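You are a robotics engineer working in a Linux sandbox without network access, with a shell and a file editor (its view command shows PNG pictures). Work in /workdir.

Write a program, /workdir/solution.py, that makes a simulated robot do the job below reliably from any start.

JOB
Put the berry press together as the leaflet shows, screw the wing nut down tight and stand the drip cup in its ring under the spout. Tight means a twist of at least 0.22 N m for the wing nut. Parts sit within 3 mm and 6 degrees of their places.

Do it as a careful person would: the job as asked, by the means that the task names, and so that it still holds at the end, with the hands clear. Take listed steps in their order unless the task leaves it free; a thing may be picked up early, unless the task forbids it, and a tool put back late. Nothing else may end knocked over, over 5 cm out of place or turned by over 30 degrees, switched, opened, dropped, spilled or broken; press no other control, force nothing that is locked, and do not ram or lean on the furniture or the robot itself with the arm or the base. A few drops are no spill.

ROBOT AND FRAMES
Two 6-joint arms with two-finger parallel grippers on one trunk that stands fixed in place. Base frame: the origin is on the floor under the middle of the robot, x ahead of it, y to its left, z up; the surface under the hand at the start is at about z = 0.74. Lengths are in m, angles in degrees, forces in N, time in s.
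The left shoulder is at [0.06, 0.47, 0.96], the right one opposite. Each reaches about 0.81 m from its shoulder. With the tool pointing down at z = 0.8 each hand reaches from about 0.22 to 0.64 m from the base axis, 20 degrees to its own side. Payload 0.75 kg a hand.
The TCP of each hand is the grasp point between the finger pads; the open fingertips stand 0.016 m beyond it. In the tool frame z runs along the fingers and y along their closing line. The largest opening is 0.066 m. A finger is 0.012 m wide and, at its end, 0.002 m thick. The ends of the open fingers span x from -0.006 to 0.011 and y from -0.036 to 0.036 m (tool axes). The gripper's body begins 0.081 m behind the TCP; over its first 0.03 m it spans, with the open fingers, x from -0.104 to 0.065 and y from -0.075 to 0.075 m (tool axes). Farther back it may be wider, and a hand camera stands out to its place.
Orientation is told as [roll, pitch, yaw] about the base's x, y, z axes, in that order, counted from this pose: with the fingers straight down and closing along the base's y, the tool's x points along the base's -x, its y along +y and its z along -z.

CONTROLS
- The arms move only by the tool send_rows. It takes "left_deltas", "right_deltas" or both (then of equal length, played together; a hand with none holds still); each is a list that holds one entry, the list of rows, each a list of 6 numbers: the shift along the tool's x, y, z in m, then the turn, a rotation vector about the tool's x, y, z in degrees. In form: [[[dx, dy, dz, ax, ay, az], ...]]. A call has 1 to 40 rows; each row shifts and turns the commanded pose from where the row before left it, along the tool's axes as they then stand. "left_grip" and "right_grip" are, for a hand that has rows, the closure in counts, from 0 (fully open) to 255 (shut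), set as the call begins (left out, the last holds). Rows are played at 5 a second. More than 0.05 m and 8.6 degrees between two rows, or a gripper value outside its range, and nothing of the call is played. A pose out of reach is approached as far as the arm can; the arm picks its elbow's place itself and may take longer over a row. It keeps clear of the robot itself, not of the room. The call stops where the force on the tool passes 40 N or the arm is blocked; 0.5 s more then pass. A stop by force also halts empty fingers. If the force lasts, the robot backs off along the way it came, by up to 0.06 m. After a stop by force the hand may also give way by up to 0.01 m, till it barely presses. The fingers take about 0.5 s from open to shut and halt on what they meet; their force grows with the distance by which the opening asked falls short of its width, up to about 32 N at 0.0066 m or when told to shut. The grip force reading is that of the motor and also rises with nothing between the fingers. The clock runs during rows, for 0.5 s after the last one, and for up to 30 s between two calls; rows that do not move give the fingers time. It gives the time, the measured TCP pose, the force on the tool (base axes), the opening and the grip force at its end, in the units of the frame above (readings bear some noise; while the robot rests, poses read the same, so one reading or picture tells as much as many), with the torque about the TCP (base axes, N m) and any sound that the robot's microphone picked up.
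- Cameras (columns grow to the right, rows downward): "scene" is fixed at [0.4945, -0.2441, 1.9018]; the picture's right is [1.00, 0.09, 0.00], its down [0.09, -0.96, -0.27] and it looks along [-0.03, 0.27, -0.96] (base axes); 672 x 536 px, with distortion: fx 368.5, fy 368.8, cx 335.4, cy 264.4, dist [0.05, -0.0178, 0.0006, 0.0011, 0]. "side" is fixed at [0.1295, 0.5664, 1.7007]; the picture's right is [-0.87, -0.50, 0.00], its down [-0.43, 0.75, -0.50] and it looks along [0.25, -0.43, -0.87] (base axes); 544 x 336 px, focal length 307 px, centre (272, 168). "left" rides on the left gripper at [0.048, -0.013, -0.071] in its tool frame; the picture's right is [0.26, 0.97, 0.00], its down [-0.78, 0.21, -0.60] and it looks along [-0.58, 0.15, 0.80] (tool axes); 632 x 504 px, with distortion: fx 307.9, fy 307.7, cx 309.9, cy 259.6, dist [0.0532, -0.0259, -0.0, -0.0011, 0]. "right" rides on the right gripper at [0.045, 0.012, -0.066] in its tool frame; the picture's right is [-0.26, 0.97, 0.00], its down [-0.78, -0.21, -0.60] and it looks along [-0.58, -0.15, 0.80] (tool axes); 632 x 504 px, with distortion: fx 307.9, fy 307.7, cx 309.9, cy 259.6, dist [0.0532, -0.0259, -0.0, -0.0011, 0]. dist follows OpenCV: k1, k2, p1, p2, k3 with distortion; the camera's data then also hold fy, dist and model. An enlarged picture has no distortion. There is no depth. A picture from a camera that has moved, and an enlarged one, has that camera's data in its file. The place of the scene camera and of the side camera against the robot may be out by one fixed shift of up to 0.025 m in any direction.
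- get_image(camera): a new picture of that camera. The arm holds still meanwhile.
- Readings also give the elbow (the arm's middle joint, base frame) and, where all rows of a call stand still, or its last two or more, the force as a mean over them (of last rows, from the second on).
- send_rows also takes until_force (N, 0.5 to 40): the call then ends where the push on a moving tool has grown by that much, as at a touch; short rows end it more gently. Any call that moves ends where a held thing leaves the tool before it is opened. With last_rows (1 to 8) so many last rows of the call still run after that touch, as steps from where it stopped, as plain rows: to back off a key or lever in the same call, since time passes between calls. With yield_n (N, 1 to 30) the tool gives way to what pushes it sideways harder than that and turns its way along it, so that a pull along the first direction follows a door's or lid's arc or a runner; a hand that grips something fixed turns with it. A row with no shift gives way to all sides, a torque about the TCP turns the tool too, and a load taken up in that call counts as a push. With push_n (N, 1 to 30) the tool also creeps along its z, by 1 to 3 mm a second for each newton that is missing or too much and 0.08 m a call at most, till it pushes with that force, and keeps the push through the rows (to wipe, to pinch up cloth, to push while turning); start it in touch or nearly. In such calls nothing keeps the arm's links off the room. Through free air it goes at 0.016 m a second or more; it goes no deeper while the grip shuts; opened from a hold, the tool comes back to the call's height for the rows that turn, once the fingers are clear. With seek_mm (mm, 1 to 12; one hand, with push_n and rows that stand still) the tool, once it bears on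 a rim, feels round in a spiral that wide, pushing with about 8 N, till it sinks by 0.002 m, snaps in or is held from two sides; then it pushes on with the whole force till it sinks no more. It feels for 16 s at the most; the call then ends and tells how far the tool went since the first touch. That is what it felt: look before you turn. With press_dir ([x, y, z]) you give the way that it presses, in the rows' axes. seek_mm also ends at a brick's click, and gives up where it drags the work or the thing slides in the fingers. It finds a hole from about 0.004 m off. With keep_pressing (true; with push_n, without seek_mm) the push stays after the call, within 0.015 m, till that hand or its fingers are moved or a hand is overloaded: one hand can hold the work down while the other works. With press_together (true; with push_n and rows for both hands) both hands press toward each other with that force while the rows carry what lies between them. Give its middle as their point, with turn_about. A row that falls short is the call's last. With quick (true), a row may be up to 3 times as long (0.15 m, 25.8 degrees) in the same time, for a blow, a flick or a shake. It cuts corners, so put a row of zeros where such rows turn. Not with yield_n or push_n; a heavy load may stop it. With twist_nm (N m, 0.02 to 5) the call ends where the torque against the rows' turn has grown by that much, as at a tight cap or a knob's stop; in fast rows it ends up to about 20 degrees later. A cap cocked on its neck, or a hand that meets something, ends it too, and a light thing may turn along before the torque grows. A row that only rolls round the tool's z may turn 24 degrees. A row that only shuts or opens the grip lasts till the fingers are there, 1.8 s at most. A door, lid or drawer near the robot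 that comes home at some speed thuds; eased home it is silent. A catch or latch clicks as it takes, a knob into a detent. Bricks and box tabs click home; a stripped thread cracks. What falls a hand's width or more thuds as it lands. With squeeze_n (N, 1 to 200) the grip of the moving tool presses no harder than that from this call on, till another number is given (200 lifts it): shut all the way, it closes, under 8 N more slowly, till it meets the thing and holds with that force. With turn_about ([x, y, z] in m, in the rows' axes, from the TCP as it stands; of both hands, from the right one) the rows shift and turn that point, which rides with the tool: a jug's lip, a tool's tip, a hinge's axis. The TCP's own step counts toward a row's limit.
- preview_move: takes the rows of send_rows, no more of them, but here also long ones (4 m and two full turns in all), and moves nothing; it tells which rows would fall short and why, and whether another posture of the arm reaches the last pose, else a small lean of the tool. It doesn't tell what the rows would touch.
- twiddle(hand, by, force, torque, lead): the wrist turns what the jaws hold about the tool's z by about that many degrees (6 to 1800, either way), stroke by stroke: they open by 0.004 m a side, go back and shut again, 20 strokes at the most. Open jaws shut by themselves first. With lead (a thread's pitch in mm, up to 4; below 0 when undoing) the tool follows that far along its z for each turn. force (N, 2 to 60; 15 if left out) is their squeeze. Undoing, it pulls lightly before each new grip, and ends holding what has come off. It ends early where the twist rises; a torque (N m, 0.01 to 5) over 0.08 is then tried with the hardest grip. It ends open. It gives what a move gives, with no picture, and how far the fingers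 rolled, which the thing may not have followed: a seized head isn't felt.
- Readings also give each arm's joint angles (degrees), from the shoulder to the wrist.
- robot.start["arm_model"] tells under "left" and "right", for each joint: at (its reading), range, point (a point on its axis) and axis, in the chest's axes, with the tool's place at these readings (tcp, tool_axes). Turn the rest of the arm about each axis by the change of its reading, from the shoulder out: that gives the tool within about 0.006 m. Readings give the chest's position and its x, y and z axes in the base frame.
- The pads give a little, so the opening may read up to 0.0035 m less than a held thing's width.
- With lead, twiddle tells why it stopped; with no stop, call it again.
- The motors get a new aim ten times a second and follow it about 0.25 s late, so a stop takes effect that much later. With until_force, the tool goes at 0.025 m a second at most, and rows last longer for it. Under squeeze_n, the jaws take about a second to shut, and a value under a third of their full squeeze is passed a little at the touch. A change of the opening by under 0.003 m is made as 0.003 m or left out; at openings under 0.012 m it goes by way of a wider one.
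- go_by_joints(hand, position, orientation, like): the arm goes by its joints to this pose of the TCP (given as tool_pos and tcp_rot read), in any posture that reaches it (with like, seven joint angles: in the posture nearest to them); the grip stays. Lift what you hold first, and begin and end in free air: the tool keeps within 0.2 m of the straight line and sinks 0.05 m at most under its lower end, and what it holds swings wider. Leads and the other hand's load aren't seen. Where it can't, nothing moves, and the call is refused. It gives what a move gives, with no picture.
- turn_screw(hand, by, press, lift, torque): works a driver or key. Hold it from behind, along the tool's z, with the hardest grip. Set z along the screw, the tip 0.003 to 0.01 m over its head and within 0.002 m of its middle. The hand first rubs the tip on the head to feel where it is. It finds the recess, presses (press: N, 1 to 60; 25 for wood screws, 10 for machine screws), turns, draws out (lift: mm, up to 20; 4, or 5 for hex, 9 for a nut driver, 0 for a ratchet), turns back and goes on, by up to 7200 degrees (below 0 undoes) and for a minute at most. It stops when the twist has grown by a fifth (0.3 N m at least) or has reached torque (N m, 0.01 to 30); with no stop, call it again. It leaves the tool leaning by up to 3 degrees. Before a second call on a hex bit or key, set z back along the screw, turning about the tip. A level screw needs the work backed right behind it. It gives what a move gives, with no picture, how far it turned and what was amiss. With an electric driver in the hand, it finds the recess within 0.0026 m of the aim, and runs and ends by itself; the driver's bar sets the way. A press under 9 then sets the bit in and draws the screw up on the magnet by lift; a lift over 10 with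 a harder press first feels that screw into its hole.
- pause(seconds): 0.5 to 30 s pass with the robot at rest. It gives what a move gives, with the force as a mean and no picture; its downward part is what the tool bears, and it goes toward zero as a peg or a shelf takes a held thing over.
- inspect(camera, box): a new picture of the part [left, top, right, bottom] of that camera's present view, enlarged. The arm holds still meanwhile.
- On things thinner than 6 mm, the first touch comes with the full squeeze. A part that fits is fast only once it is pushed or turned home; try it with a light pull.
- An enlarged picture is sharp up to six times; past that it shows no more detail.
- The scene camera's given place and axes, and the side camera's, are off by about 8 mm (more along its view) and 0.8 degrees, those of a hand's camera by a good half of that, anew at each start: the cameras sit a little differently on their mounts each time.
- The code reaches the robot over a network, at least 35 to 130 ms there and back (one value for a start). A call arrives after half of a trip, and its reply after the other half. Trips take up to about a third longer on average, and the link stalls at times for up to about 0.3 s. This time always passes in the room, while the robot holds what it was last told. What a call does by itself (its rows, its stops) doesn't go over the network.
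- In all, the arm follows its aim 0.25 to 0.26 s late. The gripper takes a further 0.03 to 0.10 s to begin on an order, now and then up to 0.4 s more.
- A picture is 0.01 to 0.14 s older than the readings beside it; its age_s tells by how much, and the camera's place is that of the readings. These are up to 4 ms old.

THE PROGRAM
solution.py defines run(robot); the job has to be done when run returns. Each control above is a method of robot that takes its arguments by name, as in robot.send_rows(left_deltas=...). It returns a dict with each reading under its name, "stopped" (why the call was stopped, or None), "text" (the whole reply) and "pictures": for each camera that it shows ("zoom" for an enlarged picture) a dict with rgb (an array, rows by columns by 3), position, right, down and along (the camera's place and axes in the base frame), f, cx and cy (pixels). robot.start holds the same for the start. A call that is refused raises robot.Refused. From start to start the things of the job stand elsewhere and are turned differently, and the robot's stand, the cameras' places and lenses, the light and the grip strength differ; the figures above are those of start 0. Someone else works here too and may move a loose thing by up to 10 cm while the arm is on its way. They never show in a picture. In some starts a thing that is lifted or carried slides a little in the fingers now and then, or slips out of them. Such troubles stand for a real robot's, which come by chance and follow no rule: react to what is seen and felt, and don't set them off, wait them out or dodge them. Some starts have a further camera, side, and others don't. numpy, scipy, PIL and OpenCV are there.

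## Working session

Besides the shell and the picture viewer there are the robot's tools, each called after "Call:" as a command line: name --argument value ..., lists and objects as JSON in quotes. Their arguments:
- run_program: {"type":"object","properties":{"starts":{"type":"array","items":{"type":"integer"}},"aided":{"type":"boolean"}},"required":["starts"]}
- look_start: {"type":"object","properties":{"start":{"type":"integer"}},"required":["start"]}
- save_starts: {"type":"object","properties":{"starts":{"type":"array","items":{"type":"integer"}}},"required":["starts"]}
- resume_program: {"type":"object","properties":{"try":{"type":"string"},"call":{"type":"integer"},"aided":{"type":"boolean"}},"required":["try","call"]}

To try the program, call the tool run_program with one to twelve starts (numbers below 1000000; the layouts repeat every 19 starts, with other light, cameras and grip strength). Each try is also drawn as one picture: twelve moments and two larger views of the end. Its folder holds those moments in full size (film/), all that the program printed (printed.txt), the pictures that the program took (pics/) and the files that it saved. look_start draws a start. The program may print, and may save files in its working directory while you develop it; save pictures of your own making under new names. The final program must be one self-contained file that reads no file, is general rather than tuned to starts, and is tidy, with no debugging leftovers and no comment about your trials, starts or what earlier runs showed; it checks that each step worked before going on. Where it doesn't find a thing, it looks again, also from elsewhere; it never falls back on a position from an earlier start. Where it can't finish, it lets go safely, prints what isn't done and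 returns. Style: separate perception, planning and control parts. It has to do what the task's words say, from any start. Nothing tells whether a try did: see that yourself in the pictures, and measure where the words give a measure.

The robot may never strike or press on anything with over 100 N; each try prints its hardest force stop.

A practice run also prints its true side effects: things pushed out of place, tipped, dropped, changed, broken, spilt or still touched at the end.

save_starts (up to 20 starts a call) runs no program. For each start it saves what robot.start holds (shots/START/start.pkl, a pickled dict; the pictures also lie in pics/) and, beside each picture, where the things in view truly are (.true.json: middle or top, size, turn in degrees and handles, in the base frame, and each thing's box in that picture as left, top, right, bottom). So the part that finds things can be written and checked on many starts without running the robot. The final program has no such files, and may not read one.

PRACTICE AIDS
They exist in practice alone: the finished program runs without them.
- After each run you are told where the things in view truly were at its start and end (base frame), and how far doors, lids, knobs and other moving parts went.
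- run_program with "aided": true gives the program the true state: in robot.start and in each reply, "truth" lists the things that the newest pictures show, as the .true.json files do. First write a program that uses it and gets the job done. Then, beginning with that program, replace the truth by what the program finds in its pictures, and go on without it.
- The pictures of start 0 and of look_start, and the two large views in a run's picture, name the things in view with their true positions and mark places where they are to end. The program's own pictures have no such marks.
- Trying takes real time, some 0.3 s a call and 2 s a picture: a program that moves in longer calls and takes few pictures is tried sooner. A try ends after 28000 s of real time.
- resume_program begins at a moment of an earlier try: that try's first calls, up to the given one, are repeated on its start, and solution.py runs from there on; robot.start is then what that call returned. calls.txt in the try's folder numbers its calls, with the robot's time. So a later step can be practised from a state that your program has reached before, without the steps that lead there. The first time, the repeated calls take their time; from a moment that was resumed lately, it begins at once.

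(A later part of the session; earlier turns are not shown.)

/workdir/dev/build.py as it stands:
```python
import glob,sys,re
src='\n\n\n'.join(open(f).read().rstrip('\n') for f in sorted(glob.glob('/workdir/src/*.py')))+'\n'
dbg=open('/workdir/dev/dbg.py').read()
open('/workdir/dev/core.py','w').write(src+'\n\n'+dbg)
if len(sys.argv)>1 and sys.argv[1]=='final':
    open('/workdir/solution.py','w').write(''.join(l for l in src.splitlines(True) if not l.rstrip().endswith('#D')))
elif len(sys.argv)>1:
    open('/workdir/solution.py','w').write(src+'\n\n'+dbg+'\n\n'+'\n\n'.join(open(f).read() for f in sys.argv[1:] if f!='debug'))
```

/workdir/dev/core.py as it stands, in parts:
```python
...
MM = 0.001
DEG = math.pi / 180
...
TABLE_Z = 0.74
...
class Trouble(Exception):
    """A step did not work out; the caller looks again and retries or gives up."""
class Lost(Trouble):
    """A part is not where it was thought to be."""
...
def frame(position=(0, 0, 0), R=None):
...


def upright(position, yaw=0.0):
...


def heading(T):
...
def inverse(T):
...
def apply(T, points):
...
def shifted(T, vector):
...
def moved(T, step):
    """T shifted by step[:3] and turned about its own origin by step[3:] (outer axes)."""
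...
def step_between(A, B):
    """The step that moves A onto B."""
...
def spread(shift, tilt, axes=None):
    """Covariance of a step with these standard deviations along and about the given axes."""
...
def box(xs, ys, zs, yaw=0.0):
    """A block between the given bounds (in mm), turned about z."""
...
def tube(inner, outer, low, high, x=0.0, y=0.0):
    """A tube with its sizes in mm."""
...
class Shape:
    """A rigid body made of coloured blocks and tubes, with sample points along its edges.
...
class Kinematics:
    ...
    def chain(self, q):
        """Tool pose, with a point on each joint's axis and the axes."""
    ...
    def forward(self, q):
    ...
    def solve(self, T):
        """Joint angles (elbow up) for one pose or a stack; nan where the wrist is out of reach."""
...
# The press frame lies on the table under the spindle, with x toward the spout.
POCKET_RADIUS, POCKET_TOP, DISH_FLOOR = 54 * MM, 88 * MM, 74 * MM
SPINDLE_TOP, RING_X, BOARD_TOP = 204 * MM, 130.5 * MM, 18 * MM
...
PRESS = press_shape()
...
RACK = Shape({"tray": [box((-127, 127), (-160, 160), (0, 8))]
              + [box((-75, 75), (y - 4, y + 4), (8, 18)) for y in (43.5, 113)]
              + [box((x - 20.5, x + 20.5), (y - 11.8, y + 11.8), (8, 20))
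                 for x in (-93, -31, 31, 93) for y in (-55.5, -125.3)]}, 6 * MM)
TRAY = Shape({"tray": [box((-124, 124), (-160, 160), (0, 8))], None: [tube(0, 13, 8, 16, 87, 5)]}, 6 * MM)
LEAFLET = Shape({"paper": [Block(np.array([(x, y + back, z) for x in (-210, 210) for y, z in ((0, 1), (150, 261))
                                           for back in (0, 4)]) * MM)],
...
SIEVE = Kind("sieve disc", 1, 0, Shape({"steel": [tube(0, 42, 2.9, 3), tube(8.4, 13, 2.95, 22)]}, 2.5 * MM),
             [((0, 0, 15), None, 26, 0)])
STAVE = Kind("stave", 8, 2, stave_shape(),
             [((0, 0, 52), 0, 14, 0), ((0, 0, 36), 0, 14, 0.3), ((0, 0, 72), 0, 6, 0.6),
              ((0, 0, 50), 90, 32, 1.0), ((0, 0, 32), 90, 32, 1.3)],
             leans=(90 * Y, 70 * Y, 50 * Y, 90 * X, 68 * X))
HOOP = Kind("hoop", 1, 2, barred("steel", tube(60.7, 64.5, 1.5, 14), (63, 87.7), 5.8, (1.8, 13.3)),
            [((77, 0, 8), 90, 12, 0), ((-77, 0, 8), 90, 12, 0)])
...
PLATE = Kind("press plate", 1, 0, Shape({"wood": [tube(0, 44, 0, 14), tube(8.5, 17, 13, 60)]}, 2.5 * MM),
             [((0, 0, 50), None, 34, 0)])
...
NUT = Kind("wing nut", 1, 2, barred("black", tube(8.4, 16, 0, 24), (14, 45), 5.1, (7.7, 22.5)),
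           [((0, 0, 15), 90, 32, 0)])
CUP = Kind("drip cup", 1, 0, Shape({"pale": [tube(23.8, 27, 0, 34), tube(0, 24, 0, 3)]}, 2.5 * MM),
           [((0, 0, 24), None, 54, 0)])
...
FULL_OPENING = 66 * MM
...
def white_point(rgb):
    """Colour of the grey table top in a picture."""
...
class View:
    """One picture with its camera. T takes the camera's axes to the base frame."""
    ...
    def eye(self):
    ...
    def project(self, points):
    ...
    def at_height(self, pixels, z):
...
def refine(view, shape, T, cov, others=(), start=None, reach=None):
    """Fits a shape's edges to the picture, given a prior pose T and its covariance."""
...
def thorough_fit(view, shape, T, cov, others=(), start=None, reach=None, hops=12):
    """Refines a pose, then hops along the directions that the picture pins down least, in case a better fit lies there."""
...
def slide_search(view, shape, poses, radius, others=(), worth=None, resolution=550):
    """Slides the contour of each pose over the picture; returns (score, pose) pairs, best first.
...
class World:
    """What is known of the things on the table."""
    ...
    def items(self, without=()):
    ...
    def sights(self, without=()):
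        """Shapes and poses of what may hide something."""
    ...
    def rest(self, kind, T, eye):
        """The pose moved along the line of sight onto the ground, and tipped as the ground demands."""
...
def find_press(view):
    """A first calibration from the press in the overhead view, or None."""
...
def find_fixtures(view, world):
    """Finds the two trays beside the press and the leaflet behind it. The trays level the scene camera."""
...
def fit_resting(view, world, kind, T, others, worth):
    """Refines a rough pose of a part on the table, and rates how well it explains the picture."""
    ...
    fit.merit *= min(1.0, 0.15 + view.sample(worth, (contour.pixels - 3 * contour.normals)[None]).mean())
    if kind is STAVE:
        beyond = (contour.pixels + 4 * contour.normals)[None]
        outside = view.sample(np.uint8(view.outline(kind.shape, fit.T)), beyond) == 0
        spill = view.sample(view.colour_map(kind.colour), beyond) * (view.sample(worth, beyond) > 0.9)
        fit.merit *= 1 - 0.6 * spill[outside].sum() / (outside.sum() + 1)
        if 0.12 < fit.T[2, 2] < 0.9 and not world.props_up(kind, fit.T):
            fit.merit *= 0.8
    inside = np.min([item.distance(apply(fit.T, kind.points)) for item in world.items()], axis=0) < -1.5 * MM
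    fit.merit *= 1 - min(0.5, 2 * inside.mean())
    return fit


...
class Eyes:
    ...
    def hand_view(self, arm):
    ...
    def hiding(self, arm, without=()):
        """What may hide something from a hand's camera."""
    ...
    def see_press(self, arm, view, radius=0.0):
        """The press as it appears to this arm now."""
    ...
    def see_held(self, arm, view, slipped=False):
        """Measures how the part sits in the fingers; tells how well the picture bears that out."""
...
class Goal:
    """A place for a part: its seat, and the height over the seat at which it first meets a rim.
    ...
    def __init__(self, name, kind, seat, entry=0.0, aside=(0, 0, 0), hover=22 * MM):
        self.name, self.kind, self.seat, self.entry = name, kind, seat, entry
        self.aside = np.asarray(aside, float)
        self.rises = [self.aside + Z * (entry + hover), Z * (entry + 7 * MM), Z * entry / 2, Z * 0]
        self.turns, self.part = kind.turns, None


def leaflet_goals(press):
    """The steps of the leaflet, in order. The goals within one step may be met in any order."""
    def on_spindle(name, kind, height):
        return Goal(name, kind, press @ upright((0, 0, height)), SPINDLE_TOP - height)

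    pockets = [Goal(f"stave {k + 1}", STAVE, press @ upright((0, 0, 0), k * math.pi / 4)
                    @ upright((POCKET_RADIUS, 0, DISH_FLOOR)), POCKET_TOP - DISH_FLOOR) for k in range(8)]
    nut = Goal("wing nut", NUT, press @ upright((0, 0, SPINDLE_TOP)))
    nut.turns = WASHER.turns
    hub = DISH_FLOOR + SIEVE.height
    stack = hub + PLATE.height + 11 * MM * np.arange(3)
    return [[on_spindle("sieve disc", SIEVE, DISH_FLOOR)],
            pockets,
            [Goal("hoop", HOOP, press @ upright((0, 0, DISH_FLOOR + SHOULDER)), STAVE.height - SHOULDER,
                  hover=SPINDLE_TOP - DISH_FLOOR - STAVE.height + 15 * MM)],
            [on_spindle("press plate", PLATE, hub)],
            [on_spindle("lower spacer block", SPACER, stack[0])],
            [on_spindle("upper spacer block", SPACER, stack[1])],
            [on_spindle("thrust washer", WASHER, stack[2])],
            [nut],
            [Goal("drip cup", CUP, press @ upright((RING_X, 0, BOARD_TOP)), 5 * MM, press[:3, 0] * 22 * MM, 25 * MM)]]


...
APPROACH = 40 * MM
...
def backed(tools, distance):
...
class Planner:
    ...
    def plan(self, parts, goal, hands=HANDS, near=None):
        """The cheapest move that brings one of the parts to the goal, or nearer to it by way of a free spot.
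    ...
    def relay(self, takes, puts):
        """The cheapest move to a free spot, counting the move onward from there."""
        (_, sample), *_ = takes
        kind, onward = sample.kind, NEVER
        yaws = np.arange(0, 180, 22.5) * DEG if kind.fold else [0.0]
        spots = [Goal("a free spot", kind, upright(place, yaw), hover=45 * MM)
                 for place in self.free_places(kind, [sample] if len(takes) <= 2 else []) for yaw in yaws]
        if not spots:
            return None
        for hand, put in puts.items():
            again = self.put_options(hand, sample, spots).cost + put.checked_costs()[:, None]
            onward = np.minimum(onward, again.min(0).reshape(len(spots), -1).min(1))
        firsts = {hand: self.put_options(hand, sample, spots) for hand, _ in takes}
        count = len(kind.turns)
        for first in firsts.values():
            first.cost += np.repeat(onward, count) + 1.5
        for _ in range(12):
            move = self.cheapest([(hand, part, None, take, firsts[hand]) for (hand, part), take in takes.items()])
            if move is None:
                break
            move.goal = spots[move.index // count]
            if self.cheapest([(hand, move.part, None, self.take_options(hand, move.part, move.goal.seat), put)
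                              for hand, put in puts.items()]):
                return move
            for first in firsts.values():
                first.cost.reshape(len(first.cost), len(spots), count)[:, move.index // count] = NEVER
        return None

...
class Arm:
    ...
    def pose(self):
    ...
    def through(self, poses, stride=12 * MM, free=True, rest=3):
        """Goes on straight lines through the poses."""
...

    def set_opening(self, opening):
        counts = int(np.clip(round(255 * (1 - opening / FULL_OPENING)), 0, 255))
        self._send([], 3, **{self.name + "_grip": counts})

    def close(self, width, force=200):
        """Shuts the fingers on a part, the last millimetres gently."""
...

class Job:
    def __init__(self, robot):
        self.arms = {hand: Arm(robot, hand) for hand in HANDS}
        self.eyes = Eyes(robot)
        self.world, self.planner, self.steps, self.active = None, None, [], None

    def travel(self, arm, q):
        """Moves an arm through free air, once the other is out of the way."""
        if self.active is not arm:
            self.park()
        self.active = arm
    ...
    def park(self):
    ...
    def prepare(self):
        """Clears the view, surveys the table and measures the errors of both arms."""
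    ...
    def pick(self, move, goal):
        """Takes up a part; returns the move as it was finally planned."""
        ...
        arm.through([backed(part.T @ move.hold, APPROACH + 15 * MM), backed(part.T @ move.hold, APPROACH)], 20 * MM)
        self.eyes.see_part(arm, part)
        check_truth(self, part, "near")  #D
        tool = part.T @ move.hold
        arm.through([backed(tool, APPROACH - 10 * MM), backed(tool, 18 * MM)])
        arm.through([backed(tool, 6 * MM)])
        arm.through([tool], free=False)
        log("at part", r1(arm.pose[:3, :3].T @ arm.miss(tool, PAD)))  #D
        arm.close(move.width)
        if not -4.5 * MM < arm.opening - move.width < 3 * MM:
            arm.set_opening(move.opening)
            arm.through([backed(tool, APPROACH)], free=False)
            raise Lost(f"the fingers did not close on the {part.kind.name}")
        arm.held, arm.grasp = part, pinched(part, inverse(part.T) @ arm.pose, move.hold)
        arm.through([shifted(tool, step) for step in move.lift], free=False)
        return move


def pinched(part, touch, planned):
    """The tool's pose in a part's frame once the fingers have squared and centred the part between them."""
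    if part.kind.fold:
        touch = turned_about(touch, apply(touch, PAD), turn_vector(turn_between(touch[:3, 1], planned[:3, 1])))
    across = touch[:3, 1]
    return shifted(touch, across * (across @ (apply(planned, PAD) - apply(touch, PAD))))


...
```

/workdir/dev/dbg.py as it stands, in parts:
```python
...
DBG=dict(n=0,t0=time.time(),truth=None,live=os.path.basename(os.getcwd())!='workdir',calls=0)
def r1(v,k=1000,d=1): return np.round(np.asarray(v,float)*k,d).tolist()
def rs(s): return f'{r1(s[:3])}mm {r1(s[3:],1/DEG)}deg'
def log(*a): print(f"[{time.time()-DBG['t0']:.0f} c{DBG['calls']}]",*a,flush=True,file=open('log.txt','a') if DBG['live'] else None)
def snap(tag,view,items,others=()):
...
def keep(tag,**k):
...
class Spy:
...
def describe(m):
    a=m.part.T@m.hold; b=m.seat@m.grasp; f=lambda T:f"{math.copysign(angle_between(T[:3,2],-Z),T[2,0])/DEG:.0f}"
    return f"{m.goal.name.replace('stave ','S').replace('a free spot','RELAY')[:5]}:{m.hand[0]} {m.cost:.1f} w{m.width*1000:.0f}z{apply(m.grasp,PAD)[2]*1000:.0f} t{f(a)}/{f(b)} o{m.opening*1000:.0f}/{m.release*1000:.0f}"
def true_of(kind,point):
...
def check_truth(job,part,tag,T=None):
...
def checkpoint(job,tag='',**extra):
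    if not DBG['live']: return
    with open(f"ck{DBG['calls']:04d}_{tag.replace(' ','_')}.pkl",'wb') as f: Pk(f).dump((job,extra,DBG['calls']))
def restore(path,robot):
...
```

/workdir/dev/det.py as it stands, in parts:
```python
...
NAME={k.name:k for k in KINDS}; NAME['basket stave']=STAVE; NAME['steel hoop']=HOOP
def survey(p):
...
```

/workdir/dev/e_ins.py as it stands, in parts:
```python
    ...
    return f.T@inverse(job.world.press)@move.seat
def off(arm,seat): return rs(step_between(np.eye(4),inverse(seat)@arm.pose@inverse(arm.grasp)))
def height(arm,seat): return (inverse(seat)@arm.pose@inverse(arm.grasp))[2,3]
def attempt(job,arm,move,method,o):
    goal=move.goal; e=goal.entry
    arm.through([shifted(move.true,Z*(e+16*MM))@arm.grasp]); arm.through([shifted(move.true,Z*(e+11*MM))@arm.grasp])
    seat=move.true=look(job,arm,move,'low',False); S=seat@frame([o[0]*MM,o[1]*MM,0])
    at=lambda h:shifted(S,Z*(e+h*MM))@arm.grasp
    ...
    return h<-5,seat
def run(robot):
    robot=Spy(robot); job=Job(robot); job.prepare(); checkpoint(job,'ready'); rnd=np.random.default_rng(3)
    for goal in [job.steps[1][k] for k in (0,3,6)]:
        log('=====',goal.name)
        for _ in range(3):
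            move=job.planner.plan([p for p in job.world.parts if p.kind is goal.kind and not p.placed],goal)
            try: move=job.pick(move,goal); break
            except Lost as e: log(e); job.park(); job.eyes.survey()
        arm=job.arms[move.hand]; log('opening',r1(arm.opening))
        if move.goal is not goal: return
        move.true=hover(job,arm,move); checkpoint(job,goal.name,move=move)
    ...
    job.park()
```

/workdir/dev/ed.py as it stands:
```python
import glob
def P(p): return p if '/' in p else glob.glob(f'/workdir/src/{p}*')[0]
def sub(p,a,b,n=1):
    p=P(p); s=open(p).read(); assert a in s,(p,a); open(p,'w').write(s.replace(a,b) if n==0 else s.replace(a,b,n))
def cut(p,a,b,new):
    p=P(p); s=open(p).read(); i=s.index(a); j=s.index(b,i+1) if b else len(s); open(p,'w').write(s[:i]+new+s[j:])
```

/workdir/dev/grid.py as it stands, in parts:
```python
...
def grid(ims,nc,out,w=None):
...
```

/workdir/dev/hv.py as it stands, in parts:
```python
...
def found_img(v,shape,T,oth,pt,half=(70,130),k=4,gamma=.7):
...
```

View /tmp/v.jpg

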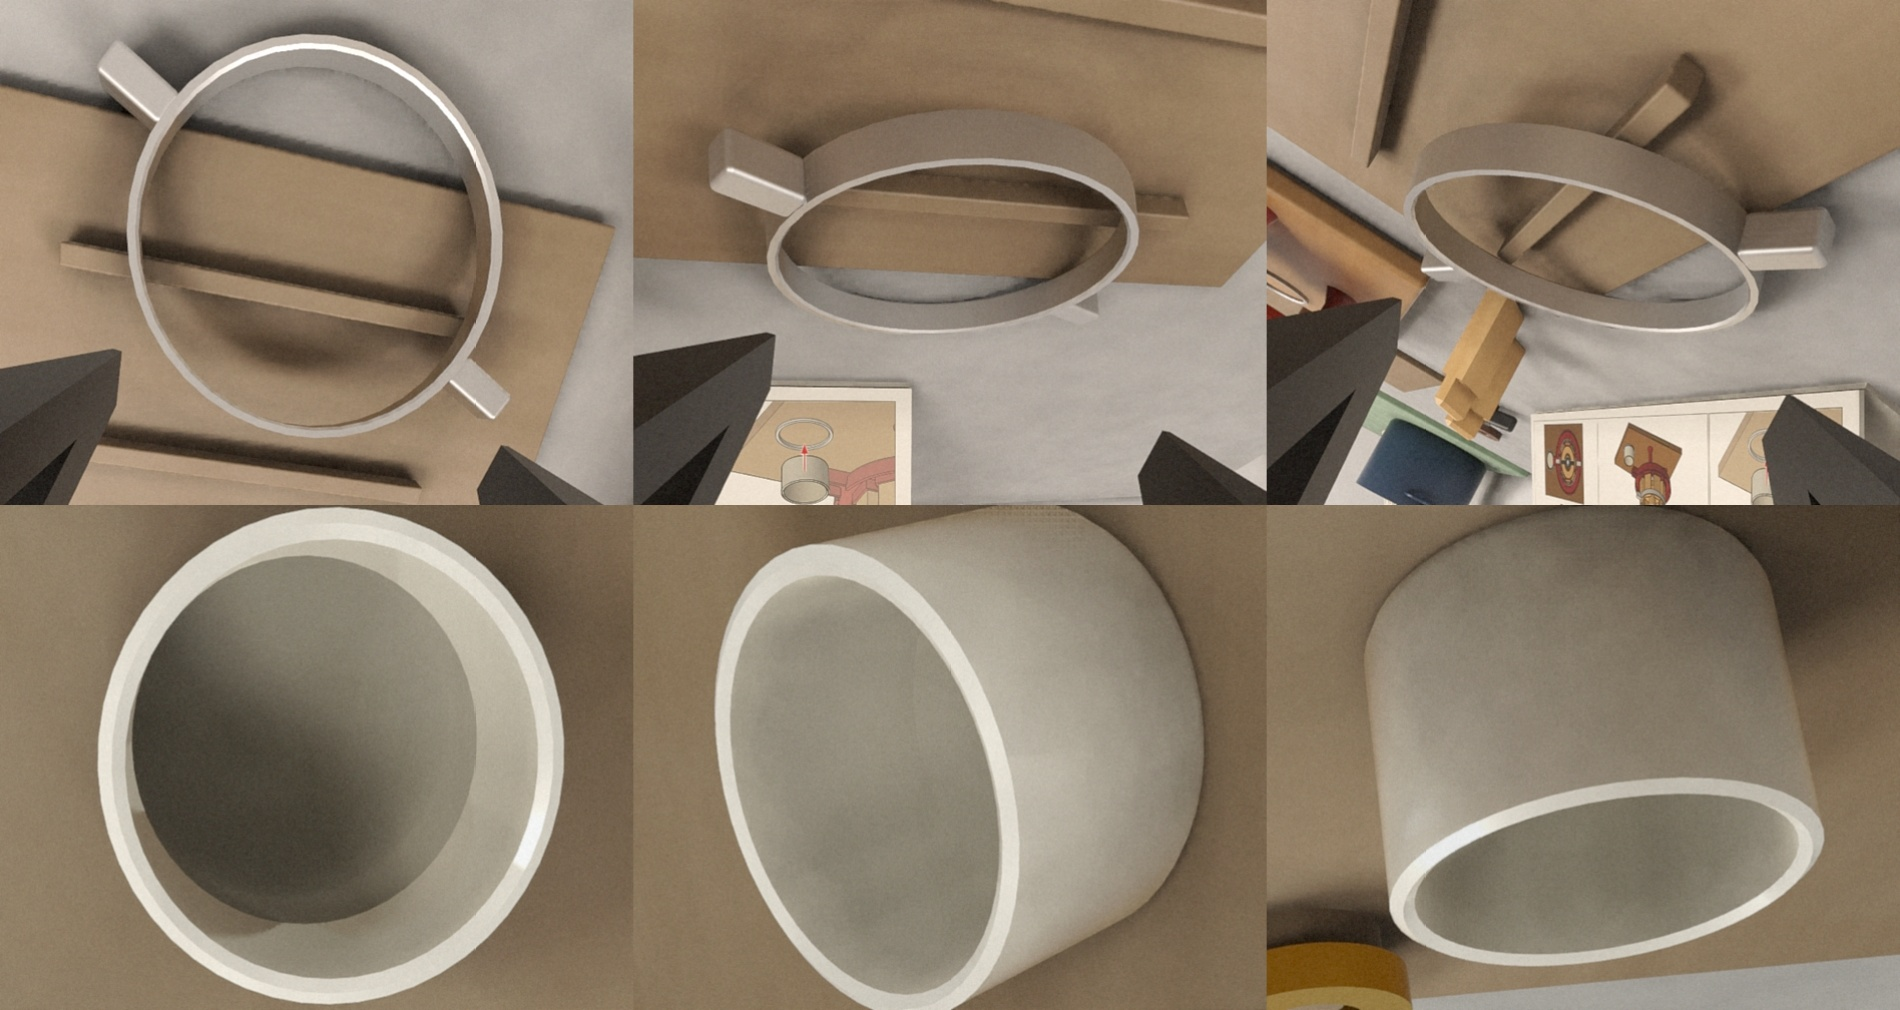

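```bash
cd /workdir && export OMP_NUM_THREADS=1 && cat > /tmp/p.py <<'E'
import sys; sys.path.insert(0,'dev')
from ed import *
sub('20','tube(60.7, 64.5, 1.5, 14), (63, 87.7), 5.8, (1.8, 13.3)','tube(60.8, 64.5, 0, 13.6), (63, 87.7), 5.8, (1, 12.8)')
sub('20','tube(23.8, 27, 0, 34), tube(0, 24, 0, 3)','tube(23.8, 27, 1.8, 33.5), tube(0, 25, 0, 3)')
cut('40','    pockets = [','    nut = ','''    pockets = [press @ upright((0, 0, 0), k * math.pi / 4) @ upright((POCKET_RADIUS, 0, DISH_FLOOR)) for k in range(8)]
    pockets = [Goal(f"stave {k + 1}", STAVE, seat, POCKET_TOP - DISH_FLOOR, 10 * MM * seat[:3, 0])
               for k, seat in enumerate(pockets)]
''')
sub('50','''    def set_opening(self''','''    def holding_at(self, seat, height=0.0, aside=(0, 0)):
        """The tool's pose that holds the part at a height over a seat."""
        return seat @ frame([*aside, height]) @ self.grasp

    def height_over(self, seat):
        return (inverse(seat) @ self.pose @ inverse(self.grasp))[2, 3]

    def lower(self, seat, bottom, stride=4 * MM):
        """Lowers the held part step by step toward a height over a seat, till something bears it.

        Returns the height that it has reached.
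        """
        aimed, unloaded = (inverse(seat) @ self.kin.forward(self.aimed_q) @ inverse(self.grasp))[2, 3], self.force[2]
        for height in np.linspace(aimed, bottom, max(1, math.ceil((aimed - bottom) / stride)) + 1)[1:]:
            self.through([self.holding_at(seat, height)], stride / 2, free=False)
            lag, load = self.height_over(seat) - height, self.force[2] - unloaded
            log("   lower", r1([height, lag]), round(load, 1))  #D
            if lag > 6 * MM or (lag > 2.5 * MM and load > 6):
                break
        return self.height_over(seat)

    def set_opening(self''')
cut('60','''

def pinched(''','''def pinched(''','''
    def sight(self, arm, move):
        """Looks at the held part and the press; returns the part's seat as it appears to this arm."""
        for _ in range(2):
            view = self.eyes.hand_view(arm)
            held = self.eyes.see_held(arm, view)
            press = self.eyes.see_press(arm, view) if move.goal.in_press else None
            keep_look(self, arm, view, press, move)  #D
            if press is None:
                return move.seat
            if press.quality > 0.5 and held:
                return press.T @ inverse(self.world.press) @ move.seat
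        raise Trouble(f"the {move.part.kind.name} and its place cannot be made out")

    def bring(self, arm, move):
        """Carries the held part to just over the rim that it has to pass; returns its seat as seen from there."""
        first = move.goal.rises[0]
        self.travel(arm, arm.kin.solve(shifted(move.seat, first + 8 * MM * Z) @ arm.grasp))
        arm.through([shifted(move.seat, first) @ arm.grasp])
        seat, height = self.sight(arm, move), move.goal.entry + 11 * MM
        arm.through([shifted(seat, first) @ arm.grasp, arm.holding_at(seat, min(first[2], height + 9 * MM))])
        arm.through([arm.holding_at(seat, height)])
        return self.sight(arm, move)

    def feel_in(self, arm, move, seat):
        """Tries spots round the seat, lightly, till the part passes the rim; returns the seat where it did."""
        entry = move.goal.entry
        for k, aside in enumerate(TRIAL_SPOTS):
            spot = seat @ frame([*aside, 0])
            for height in (6, 3, 1) if k % 3 == 0 else (3, 1):
                arm.through([arm.holding_at(spot, entry + height * MM)])
            log("try", k, off(arm, seat))  #D
            if arm.lower(spot, max(entry - 11 * MM, -3 * MM)) < max(entry - 6 * MM, 1.5 * MM):
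                log("in", k, off(arm, seat))  #D
                return spot
            arm.through([arm.holding_at(spot, entry + (6 if k % 3 < 2 else 10) * MM)], 4 * MM, free=False)
            if k % 3 == 2:
                seat = self.sight(arm, move)
        raise Trouble(f"the {move.part.kind.name} does not go in")

    def put(self, move):
        """Sets the held part down at its goal, lets go and checks that it is there."""
        arm, goal = self.arms[move.hand], move.goal
        seat = self.bring(arm, move)
        checkpoint(self, goal.name, move=move, seat=seat)  #D
        if goal.kind is NUT and goal.in_press:
            return self.start_thread(arm, move, seat)
        if goal.in_press:
            seat = self.feel_in(arm, move, seat)
            if arm.height_over(seat) > 8 * MM:
                arm.lower(seat, 4 * MM, 12 * MM)
        height = arm.lower(seat, -3 * MM if goal.in_press else -22 * MM)
        log("down", off(arm, seat))  #D
        if goal.in_press and height > 4 * MM:
            raise Trouble(f"the {goal.kind.name} does not go all the way down")
        arm.through([arm.holding_at(seat, height - 1 * MM)], free=False)
        self.let_go(arm, move)
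        if goal.in_press:
            self.eyes.check_seated(arm, move.part)
            goal.part = move.part

    def let_go(self, arm, move):
        part, tool = arm.held, arm.kin.forward(arm.aimed_q)
        part.T = move.seat if move.goal.in_press else self.world.rest(part.kind, arm.pose @ inverse(arm.grasp), 9 * Z)
        part.placed, part.fresh, arm.held = move.goal.in_press, False, None
        arm.set_opening(move.release)
        arm.through([backed(tool, APPROACH)], free=False)

    def fulfil(self, goal):
        """Brings a part to a goal, by way of a free spot if need be, and starts afresh after any trouble."""
        for _ in range(8):
            try:
                parts = [part for part in self.world.parts if part.kind is goal.kind and not part.placed]
                if not parts:
                    raise Lost(f"no {goal.kind.name} is to be seen")
                move = self.planner.plan(parts, goal)
                if move is None:
                    raise Trouble(f"no {goal.kind.name} can be brought to its place")
                log("=====", goal.name, describe(move))  #D
                self.put(self.pick(move, goal))
                if goal.part is not None:
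                    return
            except Trouble as trouble:
                print(f"{goal.name}: {trouble}")
                log("TROUBLE", trouble)  #D
                self.recover()
        raise Trouble(f"{goal.name} is not in its place")

    def recover(self):
        """Empties the working hand, clears the view and looks the table over again."""
        arm = self.active
        if arm is not None:
            if arm.held is not None and arm.opening > 2 * MM:
                raise RuntimeError("holding")
            arm.held = None
            arm.through([backed(arm.pose, 30 * MM)], free=False)
            arm.set_opening(FULL_OPENING)
        self.park()
        self.eyes.survey()

    def assemble(self):
        self.prepare()
        checkpoint(self, "ready")  #D
        for goal in itertools.chain(*self.steps):
            if goal.kind is not NUT:
                self.fulfil(goal)
            else:
                checkpoint(self, "before nut")  #D
        self.park()


''')
sub('60','''

class Job:''','''
TRIAL_SPOTS = [radius * MM * np.array([math.cos(2.4 * k), math.sin(2.4 * k)])
               for k, radius in enumerate((0, 0, 1, 1, 1.2, 1.4, 0, 1.6, 1.8, 2, 1, 2.2, 2.4, 2.6, 1.5, 2.8, 3, 3.2))]


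class Job:''')
sub('40','''        self.turns, self.part = kind.turns, None''','''        self.turns, self.in_press, self.part = kind.turns, name is not None, None''')
sub('42','Goal("a free spot", kind','Goal(None, kind')
sub('dev/dbg.py',"m.goal.name.replace('stave ','S').replace('a free spot','RELAY')[:5]","(m.goal.name or 'RELAY').replace('stave ','S')[:5]")
sub('dev/dbg.py',"{tag.replace(' ','_')}","{str(tag).replace(' ','_')}")
sub('60','arm.close(move.width)','arm.close(move.width, 12 if part.kind is CUP else 200)')
open(P('38'),'a').write('''
    def check_seated(self, arm, part):
        """Checks from close by that a part which has been let go sits in its place in the press."""
        view = self.hand_view(arm)
        press = self.see_press(arm, view)
        seat = press.T @ inverse(self.world.press) @ part.T
        fit = thorough_fit(view, part.shape, seat, spread(2 * MM, 2 * DEG), self.hiding(arm, [part]), hops=6)
        log("seated", round(fit.quality, 2), round(fit.seen, 2), rs(step_between(seat, fit.T)))  #D
        check_truth(None, part, "seated")  #D
        snap("seated", view, [(PRESS, press.T), (part.shape, fit.T)], self.hiding(arm, [part, self.world.press_item]))  #D
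''')
open('dev/dbg.py','a').write('''def off(arm,seat): return rs(step_between(np.eye(4),inverse(seat)@arm.pose@inverse(arm.grasp)))
def keep_look(job,arm,v,press,move):
    P=arm.pose@inverse(arm.grasp); T=job.world.press if press is None else press.T
    if DBG.get('keep'): keep('look',raw=v.raw,pic={k:x for k,x in DBG['pic'].items() if k!='rgb'},T=v.T,pose=arm.pose,P=P,press=T,kind=move.part.kind.name,truth=DBG['truth'],opening=arm.opening,tint=job.eyes.tints[arm.name])
    snap('look',v,[(PRESS,T),(move.part.shape,P)],job.eyes.hiding(arm,[job.world.press_item,move.part]))
''')
open('dev/e_full.py','w').write('''def run(robot):
    DBG['keep']=True
    Job(Spy(robot)).assemble()
''')
E
python3 /tmp/p.py && python3 dev/build.py dev/e_full.py && cat dev/plan.py dev/worlds.py && (python3 dev/det.py "range(0,19,2)" & python3 dev/det.py "range(1,19,2)"; wait)
```

```text
import sys,time; sys.path.insert(0,'dev')
from det import *
st=pickle.load(open('shots/0/start.pkl','rb')); KIN={h:Kinematics(st['arm_model'][h],st['chest position']) for h in HANDS}
def load(s):
    d=pickle.load(open(f'dev/world{s}.pkl','rb')); w=World(Calibration(np.eye(4),d['press']))
    w.fixtures=[Item(sh,T) for sh,T in zip((RACK,TRAY,LEAFLET),d['fix'])]; w.parts=[Item(NAME[n].shape,T,NAME[n]) for n,T in d['parts']]
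    return w
def desc(m):
    a=m.part.T@m.hold; b=m.seat@m.grasp; f=lambda T:f"{math.copysign(angle_between(T[:3,2],-Z),T[2,0])/DEG:.0f}"
    return f"{m.goal.name.replace('stave ','S').replace('a free spot','RELAY')[:5]}:{m.hand[0]} {m.cost:.1f} w{m.width*1000:.0f}z{apply(m.grasp,PAD)[2]*1000:.0f} t{f(a)}/{f(b)}"
if __name__=='__main__':
  for s in eval(sys.argv[1]):
    w=load(s); P=Planner(w,KIN); out=[]; t=time.time()
    for step in leaflet_goals(w.press):
        for goal in P.hardest_first(step):
            for k in range(3):
                parts=[q for q in w.parts if q.kind is goal.kind and not q.placed]
                m=P.plan(parts,goal) if parts else None
                if m is None: out.append(f'**{goal.name} NONE {[np.round(q.middle,2).tolist() for q in parts]}'); break
                out.append(desc(m)); m.part.T=m.seat
                if m.goal is goal: m.part.placed=True; break
    print(s,f'{time.time()-t:.0f}s',' | '.join(out),flush=True)
import sys,time; sys.path.insert(0,'dev')
from det import *
for s in eval(sys.argv[1]):
    p,truth,wide=pickle.load(open(f'dev/mos{s}.pkl','rb')); v,w=survey(p)
    d=np.median([min((q.middle-t['centre'] for q in w.parts if q.kind is NAME[t['name']]),key=np.linalg.norm) for t in truth],0); d[2]=0
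    pickle.dump(dict(press=shifted(w.press,-d),fix=[shifted(i.T,-d) for i in w.fixtures],parts=[(q.kind.name,shifted(q.T,-d)) for q in w.parts]),open(f'dev/world{s}.pkl','wb'))
24s 1 3 16 
33s 0 3 15 MISSING press plate
33s 3 2 16 sieve disc@[0.298, -0.174] e[ -1.  -1. -11.] tilt 1/0 yaw 0 m1.00|basket stave@[0.414, 0.173] e[ 8. 27.  8.] tilt 40/57 yaw 0 m0.83|basket stave@[0.422, 0.2] e[1. 0. 8.] tilt 40/57 yaw 0 m0.83|press plate@[0.323, -0.424] e[ 1.  0. -9.] tilt 7/7 yaw 0 m0.81|spacer block@[0.518, -0.299] e[ 0. -1. -9.] tilt 1/0 yaw 0 m0.93|thrust washer@[0.408, -0.36] e[ -0.  -2. -17.] tilt 1/0 yaw 0 m0.80|drip cup@[0.498, -0.48] e[-0.  4. -2.] tilt 3/0 yaw 0 m0.85|wing nut@[0.511, -0.153] e[ 0. -1. -9.] tilt 1/0 yaw 1 m0.76
35s 2 3 15 MISSING press plate
26s 5 3 16 
35s 4 3 16 
26s 7 3 16 basket stave@[0.323, 0.104] e[-3.  3. 13.] tilt 55/78 yaw 0 m0.83
25s 6 3 14 MISSING sieve disc|MISSING press plate
25s 9 3 16 basket stave@[0.352, 0.163] e[-59.  38.  -1.] tilt 0/0 yaw -3 m0.88|basket stave@[0.389, 0.379] e[-72.  25.  -0.] tilt 1/0 yaw 9 m0.82
26s 8 3 15 MISSING press plate
23s 11 3 16 
29s 13 3 16 basket stave@[0.397, 0.255] e[ 96. -10.  -8.] tilt 49/0 yaw 87 m0.86|basket stave@[0.493, 0.241] e[ 1.  5. 11.] tilt 49/71 yaw 0 m0.86
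51s 10 3 15 MISSING press plate
29s 15 3 16 
40s 12 3 16 press plate@[0.443, -0.134] e[-0.  0. -2.] tilt 0/0 yaw 0 m0.55
45s 17 3 13 MISSING sieve disc|MISSING press plate|spacer block@[0.517, -0.416] e[100. 282. -11.] tilt 2/0 yaw 0 m1.00
31s 14 3 16 basket stave@[0.588, 0.252] e[46.  7.  0.] tilt 1/0 yaw 48 m0.84
24s 16 3 15 MISSING press plate
25s 18 3 15 MISSING press plate
```

```bash
cd /workdir && export OMP_NUM_THREADS=1 && cat > dev/t.py <<'E'
import sys; sys.path.insert(0,'dev')
from det import *; from hv import found_img
ims=[]
for s,K in ((0,PLATE),(6,SIEVE),(17,PLATE),(18,PLATE)):
    p,truth,wide=pickle.load(open(f'dev/mos{s}.pkl','rb'))
    v=View(p,white_point(p['rgb'][250:750,400:1700])); cal=find_press(v); v.T=cal.scene; w=World(cal); find_fixtures(v,w)
    t=[t for t in truth if NAME[t['name']] is K][0]; T=upright(np.array(t['centre'])-K.shape.middle)
    sc,T=slide_search(v,K.shape,[T],.03)[0]
    f=fit_resting(v,w,K,T,w.sights(),np.ones((v.height,v.width),np.float32)); print(s,round(sc,2),f.quality,f.seen,f.merit,rs(step_between(T,f.T)),r1(f.T[:3,3]),r1(w.press[:3,3]),[r1(i.T[:3,3]) for i in w.fixtures])
    ims.append(found_img(v,K.shape,f.T,(),f.T[:3,3],half=(80,80),k=3))
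grid(ims,4,'/tmp/v.jpg')
E
python3 dev/t.py
```

```text
0 0.79 0.9855871631887398 0.775609756097561 0.4927935815943699 [0.3, 0.3, -2.4]mm [0.3, 0.1, -0.0]deg [376.8, -378.0, 745.6] [450.4, 17.2, 745.6] [[464.6, 309.4, 740.0], [474.5, -314.4, 740.0], [701.0, 120.8, 740.0]]
6 0.7 0.9897877233704244 0.6512820512820513 0.45580993619827753 [-0.3, -0.7, -3.4]mm [0.6, 0.1, -0.1]deg [405.3, -151.6, 743.1] [427.5, 104.6, 746.1] [[435.5, 396.5, 740.0], [505.2, -213.9, 740.0], [701.5, 155.2, 740.0]]
17 0.72 0.8571699877295744 0.773109243697479 0.4285849938647872 [-0.9, -0.8, -4.8]mm [1.5, -0.2, -0.1]deg [396.9, -469.0, 743.2] [448.4, -76.7, 743.1] [[446.5, 222.7, 740.0], [479.3, -439.1, 740.0], [718.1, -128.2, 740.0]]
18 0.76 0.9344927463187306 0.7824267782426778 0.4672463731593653 [-1.0, 0.5, -2.5]mm [0.4, -0.1, -0.0]deg [346.3, -369.1, 745.5] [446.6, 19.9, 745.7] [[444.9, 316.4, 740.0], [444.5, -306.4, 740.0], [690.5, -20.1, 740.0]]
```

View /tmp/v.jpg

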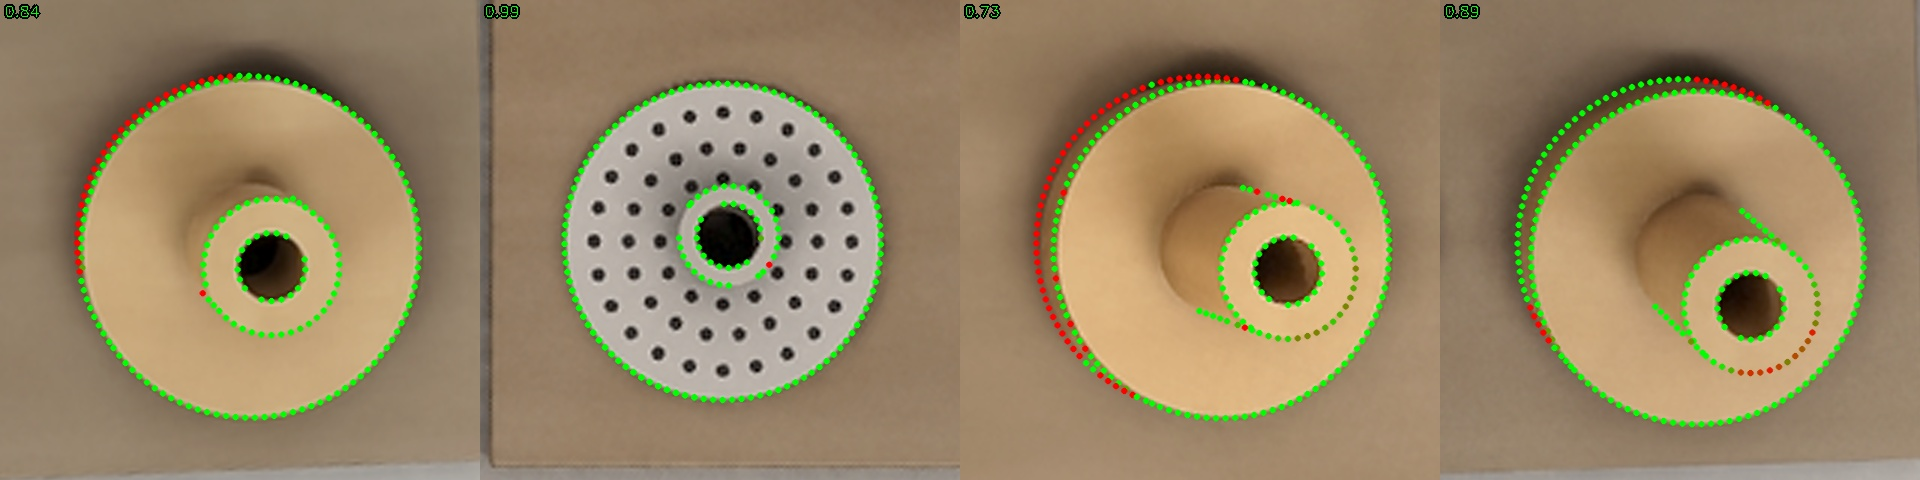

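```bash
cd /workdir && export OMP_NUM_THREADS=1 && cat > dev/t.py <<'E'
import sys; sys.path.insert(0,'dev')
from det import *
from scipy.optimize import least_squares
R=[]
for s in (0,1,2,4,5,6,8,11,15,16,18):
    p,truth,wide=pickle.load(open(f'dev/mos{s}.pkl','rb'))
    v=View(p,white_point(p['rgb'][250:750,400:1700])); cal=find_press(v); v.T=cal.scene; w=World(cal); find_fixtures(v,w)
    px=[];P=[];fits=[]
    for t in truth:
        K=NAME[t['name']]
        if t['tilt']>2 or K is HOOP: continue
        T=upright(np.array(t['centre'])-K.shape.middle,t['yaw']*DEG); sc,T=slide_search(v,K.shape,[T],.03)[0]
        f=refine(v,K.shape,T,spread((3*MM,3*MM,6*MM),(.3*DEG,.3*DEG,2*DEG)))
        if f.quality>.7: px.append(v.project(apply(f.T,K.shape.middle))); P.append(t['centre']); fits.append((K,inverse(v.T)@f.T,t))
    T0=v.T.copy(); seen=[inverse(T0)@T for T in [w.press]+[i.T for i in w.fixtures]]
    def res(x): v.T=moved(T0,x*1e-3); return (v.project(np.array(P))-px).ravel()
    x=least_squares(res,np.zeros(6),loss='cauchy',f_scale=.7).x; v.T=moved(T0,x*1e-3); row=[]
    for sh,S in zip((PRESS,RACK,TRAY),seen):
        T=v.T@S; T=upright(v.at_height(v.project(T[:3,3]),TABLE_Z)[0],heading(T))
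        f=refine(v,sh,T,spread((10*MM,10*MM,15*MM),(.1*DEG,.1*DEG,1*DEG)),reach=10); f=refine(v,sh,T,spread((10*MM,10*MM,15*MM),(.1*DEG,.1*DEG,1*DEG)),start=f.T,reach=4); row.append((f.T[2,3]-TABLE_Z)/MM)
    print(s,x.round(1),np.round(row,1),np.round(np.median(np.abs(res(x))),2)); R.append(row)
print(np.median(R,0))
E
python3 dev/t.py
```

```text
0 [-9.1 -1.9  9.7  0.7 -1.8 15.1] [20.6  5.2  7.1] 0.24
1 [24.1 11.3 12.9 -3.2  3.8  4.8] [21.6  5.3  8.1] 0.28
2 [10.5  8.8  9.6 -0.8  0.1 10.3] [18.  4.  7.] 0.2
4 [-3.7  7.6  8.4 -3.1 -1.3 -3.5] [18.2  3.6  5.6] 0.17
5 [ 25.7  -3.3   8.   11.2   5.8 -15.5] [18.8  5.7  6.2] 0.19
6 [ 17.6  17.2  13.6  -3.2  10.1 -14.5] [23.6  5.3  7.1] 0.19
8 [ 6.1  2.8  9.8  1.7 -2.6 20.2] [20.   6.6  6.1] 0.22
11 [11.7  0.1 10.4 -2.1  1.1 17.9] [19.8  3.8  7.3] 0.29
15 [ 3.5  7.3  9.2  0.2 -1.   2. ] [20.4  4.3  5.5] 0.24
16 [-23.2   0.9   8.5   0.6   1.6 -16.7] [19.2  5.   5. ] 0.26
18 [ -5.9  -3.    9.8  -0.8   0.3 -10.9] [23.8  4.7  5.4] 0.29
[20.04717765  4.99001646  6.17494126]
```

```bash
cd /workdir && export OMP_NUM_THREADS=1 && cat > /tmp/p.py <<'E'
import sys; sys.path.insert(0,'dev')
from ed import *
cut('20','POCKET_RADIUS, POCKET_TOP','LEAFLET = ','''POCKET_RADIUS, POCKET_TOP, DISH_FLOOR = 55 * MM, 88.3 * MM, 74 * MM
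SPINDLE_TOP, RING_X, BOARD_TOP = 206.4 * MM, 132.8 * MM, 18 * MM
SHOULDER = 60 * MM  # the height on a stave at which the hoop rests


def press_shape():
    red = [tube(85.5, 89.6, 79.3, 93)] + [box((88, 111.3), ys, (72.1, 85.8)) for ys in ((11.2, 13.8), (-13.8, -11.2))]
    for k in range(8):
        red += [box(xs, ys, (73, 88.3), k * math.pi / 4)
                for xs, ys in (((44.65, 47.75), (-19.3, 19.3)), ((62.25, 65.35), (-19.3, 19.3)),
                               ((47.75, 62.25), (16.2, 19.3)), ((47.75, 62.25), (-19.3, -16.2)))]
    steel = [tube(0, 7.9, 119, 204), tube(0, 6.5, 202, 206.4), tube(28.1, 31.6, 17.8, 22.8, 132.8)]
    hidden = [tube(0, 85.5, 70, 74), tube(0, 8, 74, 120), box((80, 111), (-11, 11), (71, 73))]

    def keep(p):
        at_spout = (p[:, 0] > 80) & (p[:, 0] < 91) & (np.abs(p[:, 1]) < 16)
        return ~at_spout & (np.abs(p[:, 2] - 119) > 1) & (np.abs(p[:, 2] - 204) > 0.1)

    return Shape({"red": red, "steel": steel, "wood": [box((-95.9, 178.8), (-104, 104), (0, 17.8))], None: hidden},
                 4 * MM, keep)


PRESS = press_shape()
PRESS_BULK = Shape({None: [box((-96, 179), (-104, 104), (0, 18)), tube(0, 66, 18, 70), tube(0, 89, 68, 74),
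                           tube(85, 90, 70, 93), tube(44.5, 68, 70, 88), box((85, 112), (-14, 14), (70, 86)),
                           tube(0, 8, 70, 206), tube(28, 31.6, 18, 23, 132.8)]})
RACK = Shape({"tray": [box((-127.5, 127.5), (-160.7, 160.7), (0, 8))]
              + [box((-75.3, 75.3), (y - 4, y + 4), (8, 18)) for y in (43.7, 113.5)]
              + [box((x - 20.6, x + 20.6), (y - 11.8, y + 11.8), (8, 20))
                 for x in (-93.4, -31.1, 31.1, 93.4) for y in (-55.7, -125.9)]}, 6 * MM)
TRAY = Shape({"tray": [box((-124.7, 124.7), (-160.9, 160.9), (0, 8))], None: [tube(0, 13, 8, 16, 87, 5)]}, 6 * MM)
''')
sub('37',"for item in world.items()], axis=0) < -1.5 * MM","for item in world.items()], axis=0)\n    inside = (inside < -1.5 * MM) & (apply(fit.T, kind.points)[:, 2] > TABLE_Z + 10 * MM)")
E
python3 /tmp/p.py && python3 dev/build.py dev/e_full.py && python3 dev/t.py | tail -1; python3 dev/t2.py | cut -c1-110;  (python3 dev/det.py "range(0,19,2)" & python3 dev/det.py "range(1,19,2)"; wait)
```

```text
[0.88572984 0.08516485 0.40710544]
k0048_hover 0.88 0.27 [435.0, 16.5, 741.8] held [0.7, -0.2, 2.0] [435.0, 16.0, 970.0] eye [14.0, -88.0, 280.0]
k0051_low 0.85 0.26 [434.7, 16.6, 741.8] held [0.8, -0.1, 2.2] [436.0, 20.0, 963.0] eye [11.0, -87.0, 273.0] a
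k0056_seated 0.78 0.28 [435.7, 17.1, 742.3] held [0.5, -0.4, 2.5] [439.0, 19.0, 825.0] eye [12.0, -84.0, 135.0
k0076_hover 0.82 0.54 [431.9, 11.3, 742.7] held [1.0, -0.5, 0.6] [492.0, 25.0, 892.0] eye [-2.0, 70.0, 263.0] 
    sieve 0.98 0.27 [0.4, 1.1, 75.6]
k0079_low 0.79 0.51 [432.2, 11.4, 742.6] held [1.3, -0.4, 0.3] [494.0, 19.0, 886.0] eye [2.0, 74.0, 257.0] abs
    sieve 0.95 0.24 [0.3, 1.3, 76.0]
k0084_seated 0.79 0.47 [432.9, 11.3, 742.9] held [1.3, -1.2, 0.6] [494.0, 21.0, 862.0] eye [1.0, 75.0, 233.0] 
    sieve 0.97 0.29 [0.4, 1.0, 75.3]
k0104_hover 0.82 0.33 [434.7, 16.9, 741.6] held [0.9, -1.1, 0.4] [479.0, -17.0, 882.0] eye [85.0, -22.0, 222.0
    sieve 0.91 0.47 [0.7, 0.7, 75.4]
k0107_low 0.84 0.31 [434.9, 17.1, 742.2] held [-4.3, -5.6, 5.0] [483.0, -14.0, 868.0] eye [81.0, -14.0, 212.0]
    sieve 0.94 0.48 [0.5, 0.8, 75.1]
k0112_sought 0.86 0.29 [435.1, 17.4, 742.1] held [1.1, -0.5, 0.7] [486.0, -12.0, 867.0] eye [75.0, -10.0, 206.
    sieve 0.95 0.48 [0.5, 0.9, 75.0]
23s 0 3 16 basket stave@[0.289, 0.254] e[ 0. -0.  0.] tilt 4/0 yaw 7 m0.79
25s 1 3 16 
28s 3 3 16 basket stave@[0.414, 0.173] e[ 8. 28.  8.] tilt 42/57 yaw 0 m0.85|basket stave@[0.422, 0.2] e[0. 1. 8.] tilt 42/57 yaw 0 m0.85
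32s 2 3 16 
28s 5 3 16 
34s 4 3 16 
26s 7 3 16 
20s 6 3 16 
19s 9 3 16 
20s 8 3 16 
19s 11 3 16 
36s 10 3 16 
25s 13 3 16 basket stave@[0.493, 0.241] e[ 1.  5. 11.] tilt 49/71 yaw 0 m0.85
22s 12 3 16 
20s 15 3 16 
20s 14 3 16 
27s 17 3 16 
19s 16 3 16 
23s 18 3 16 
```

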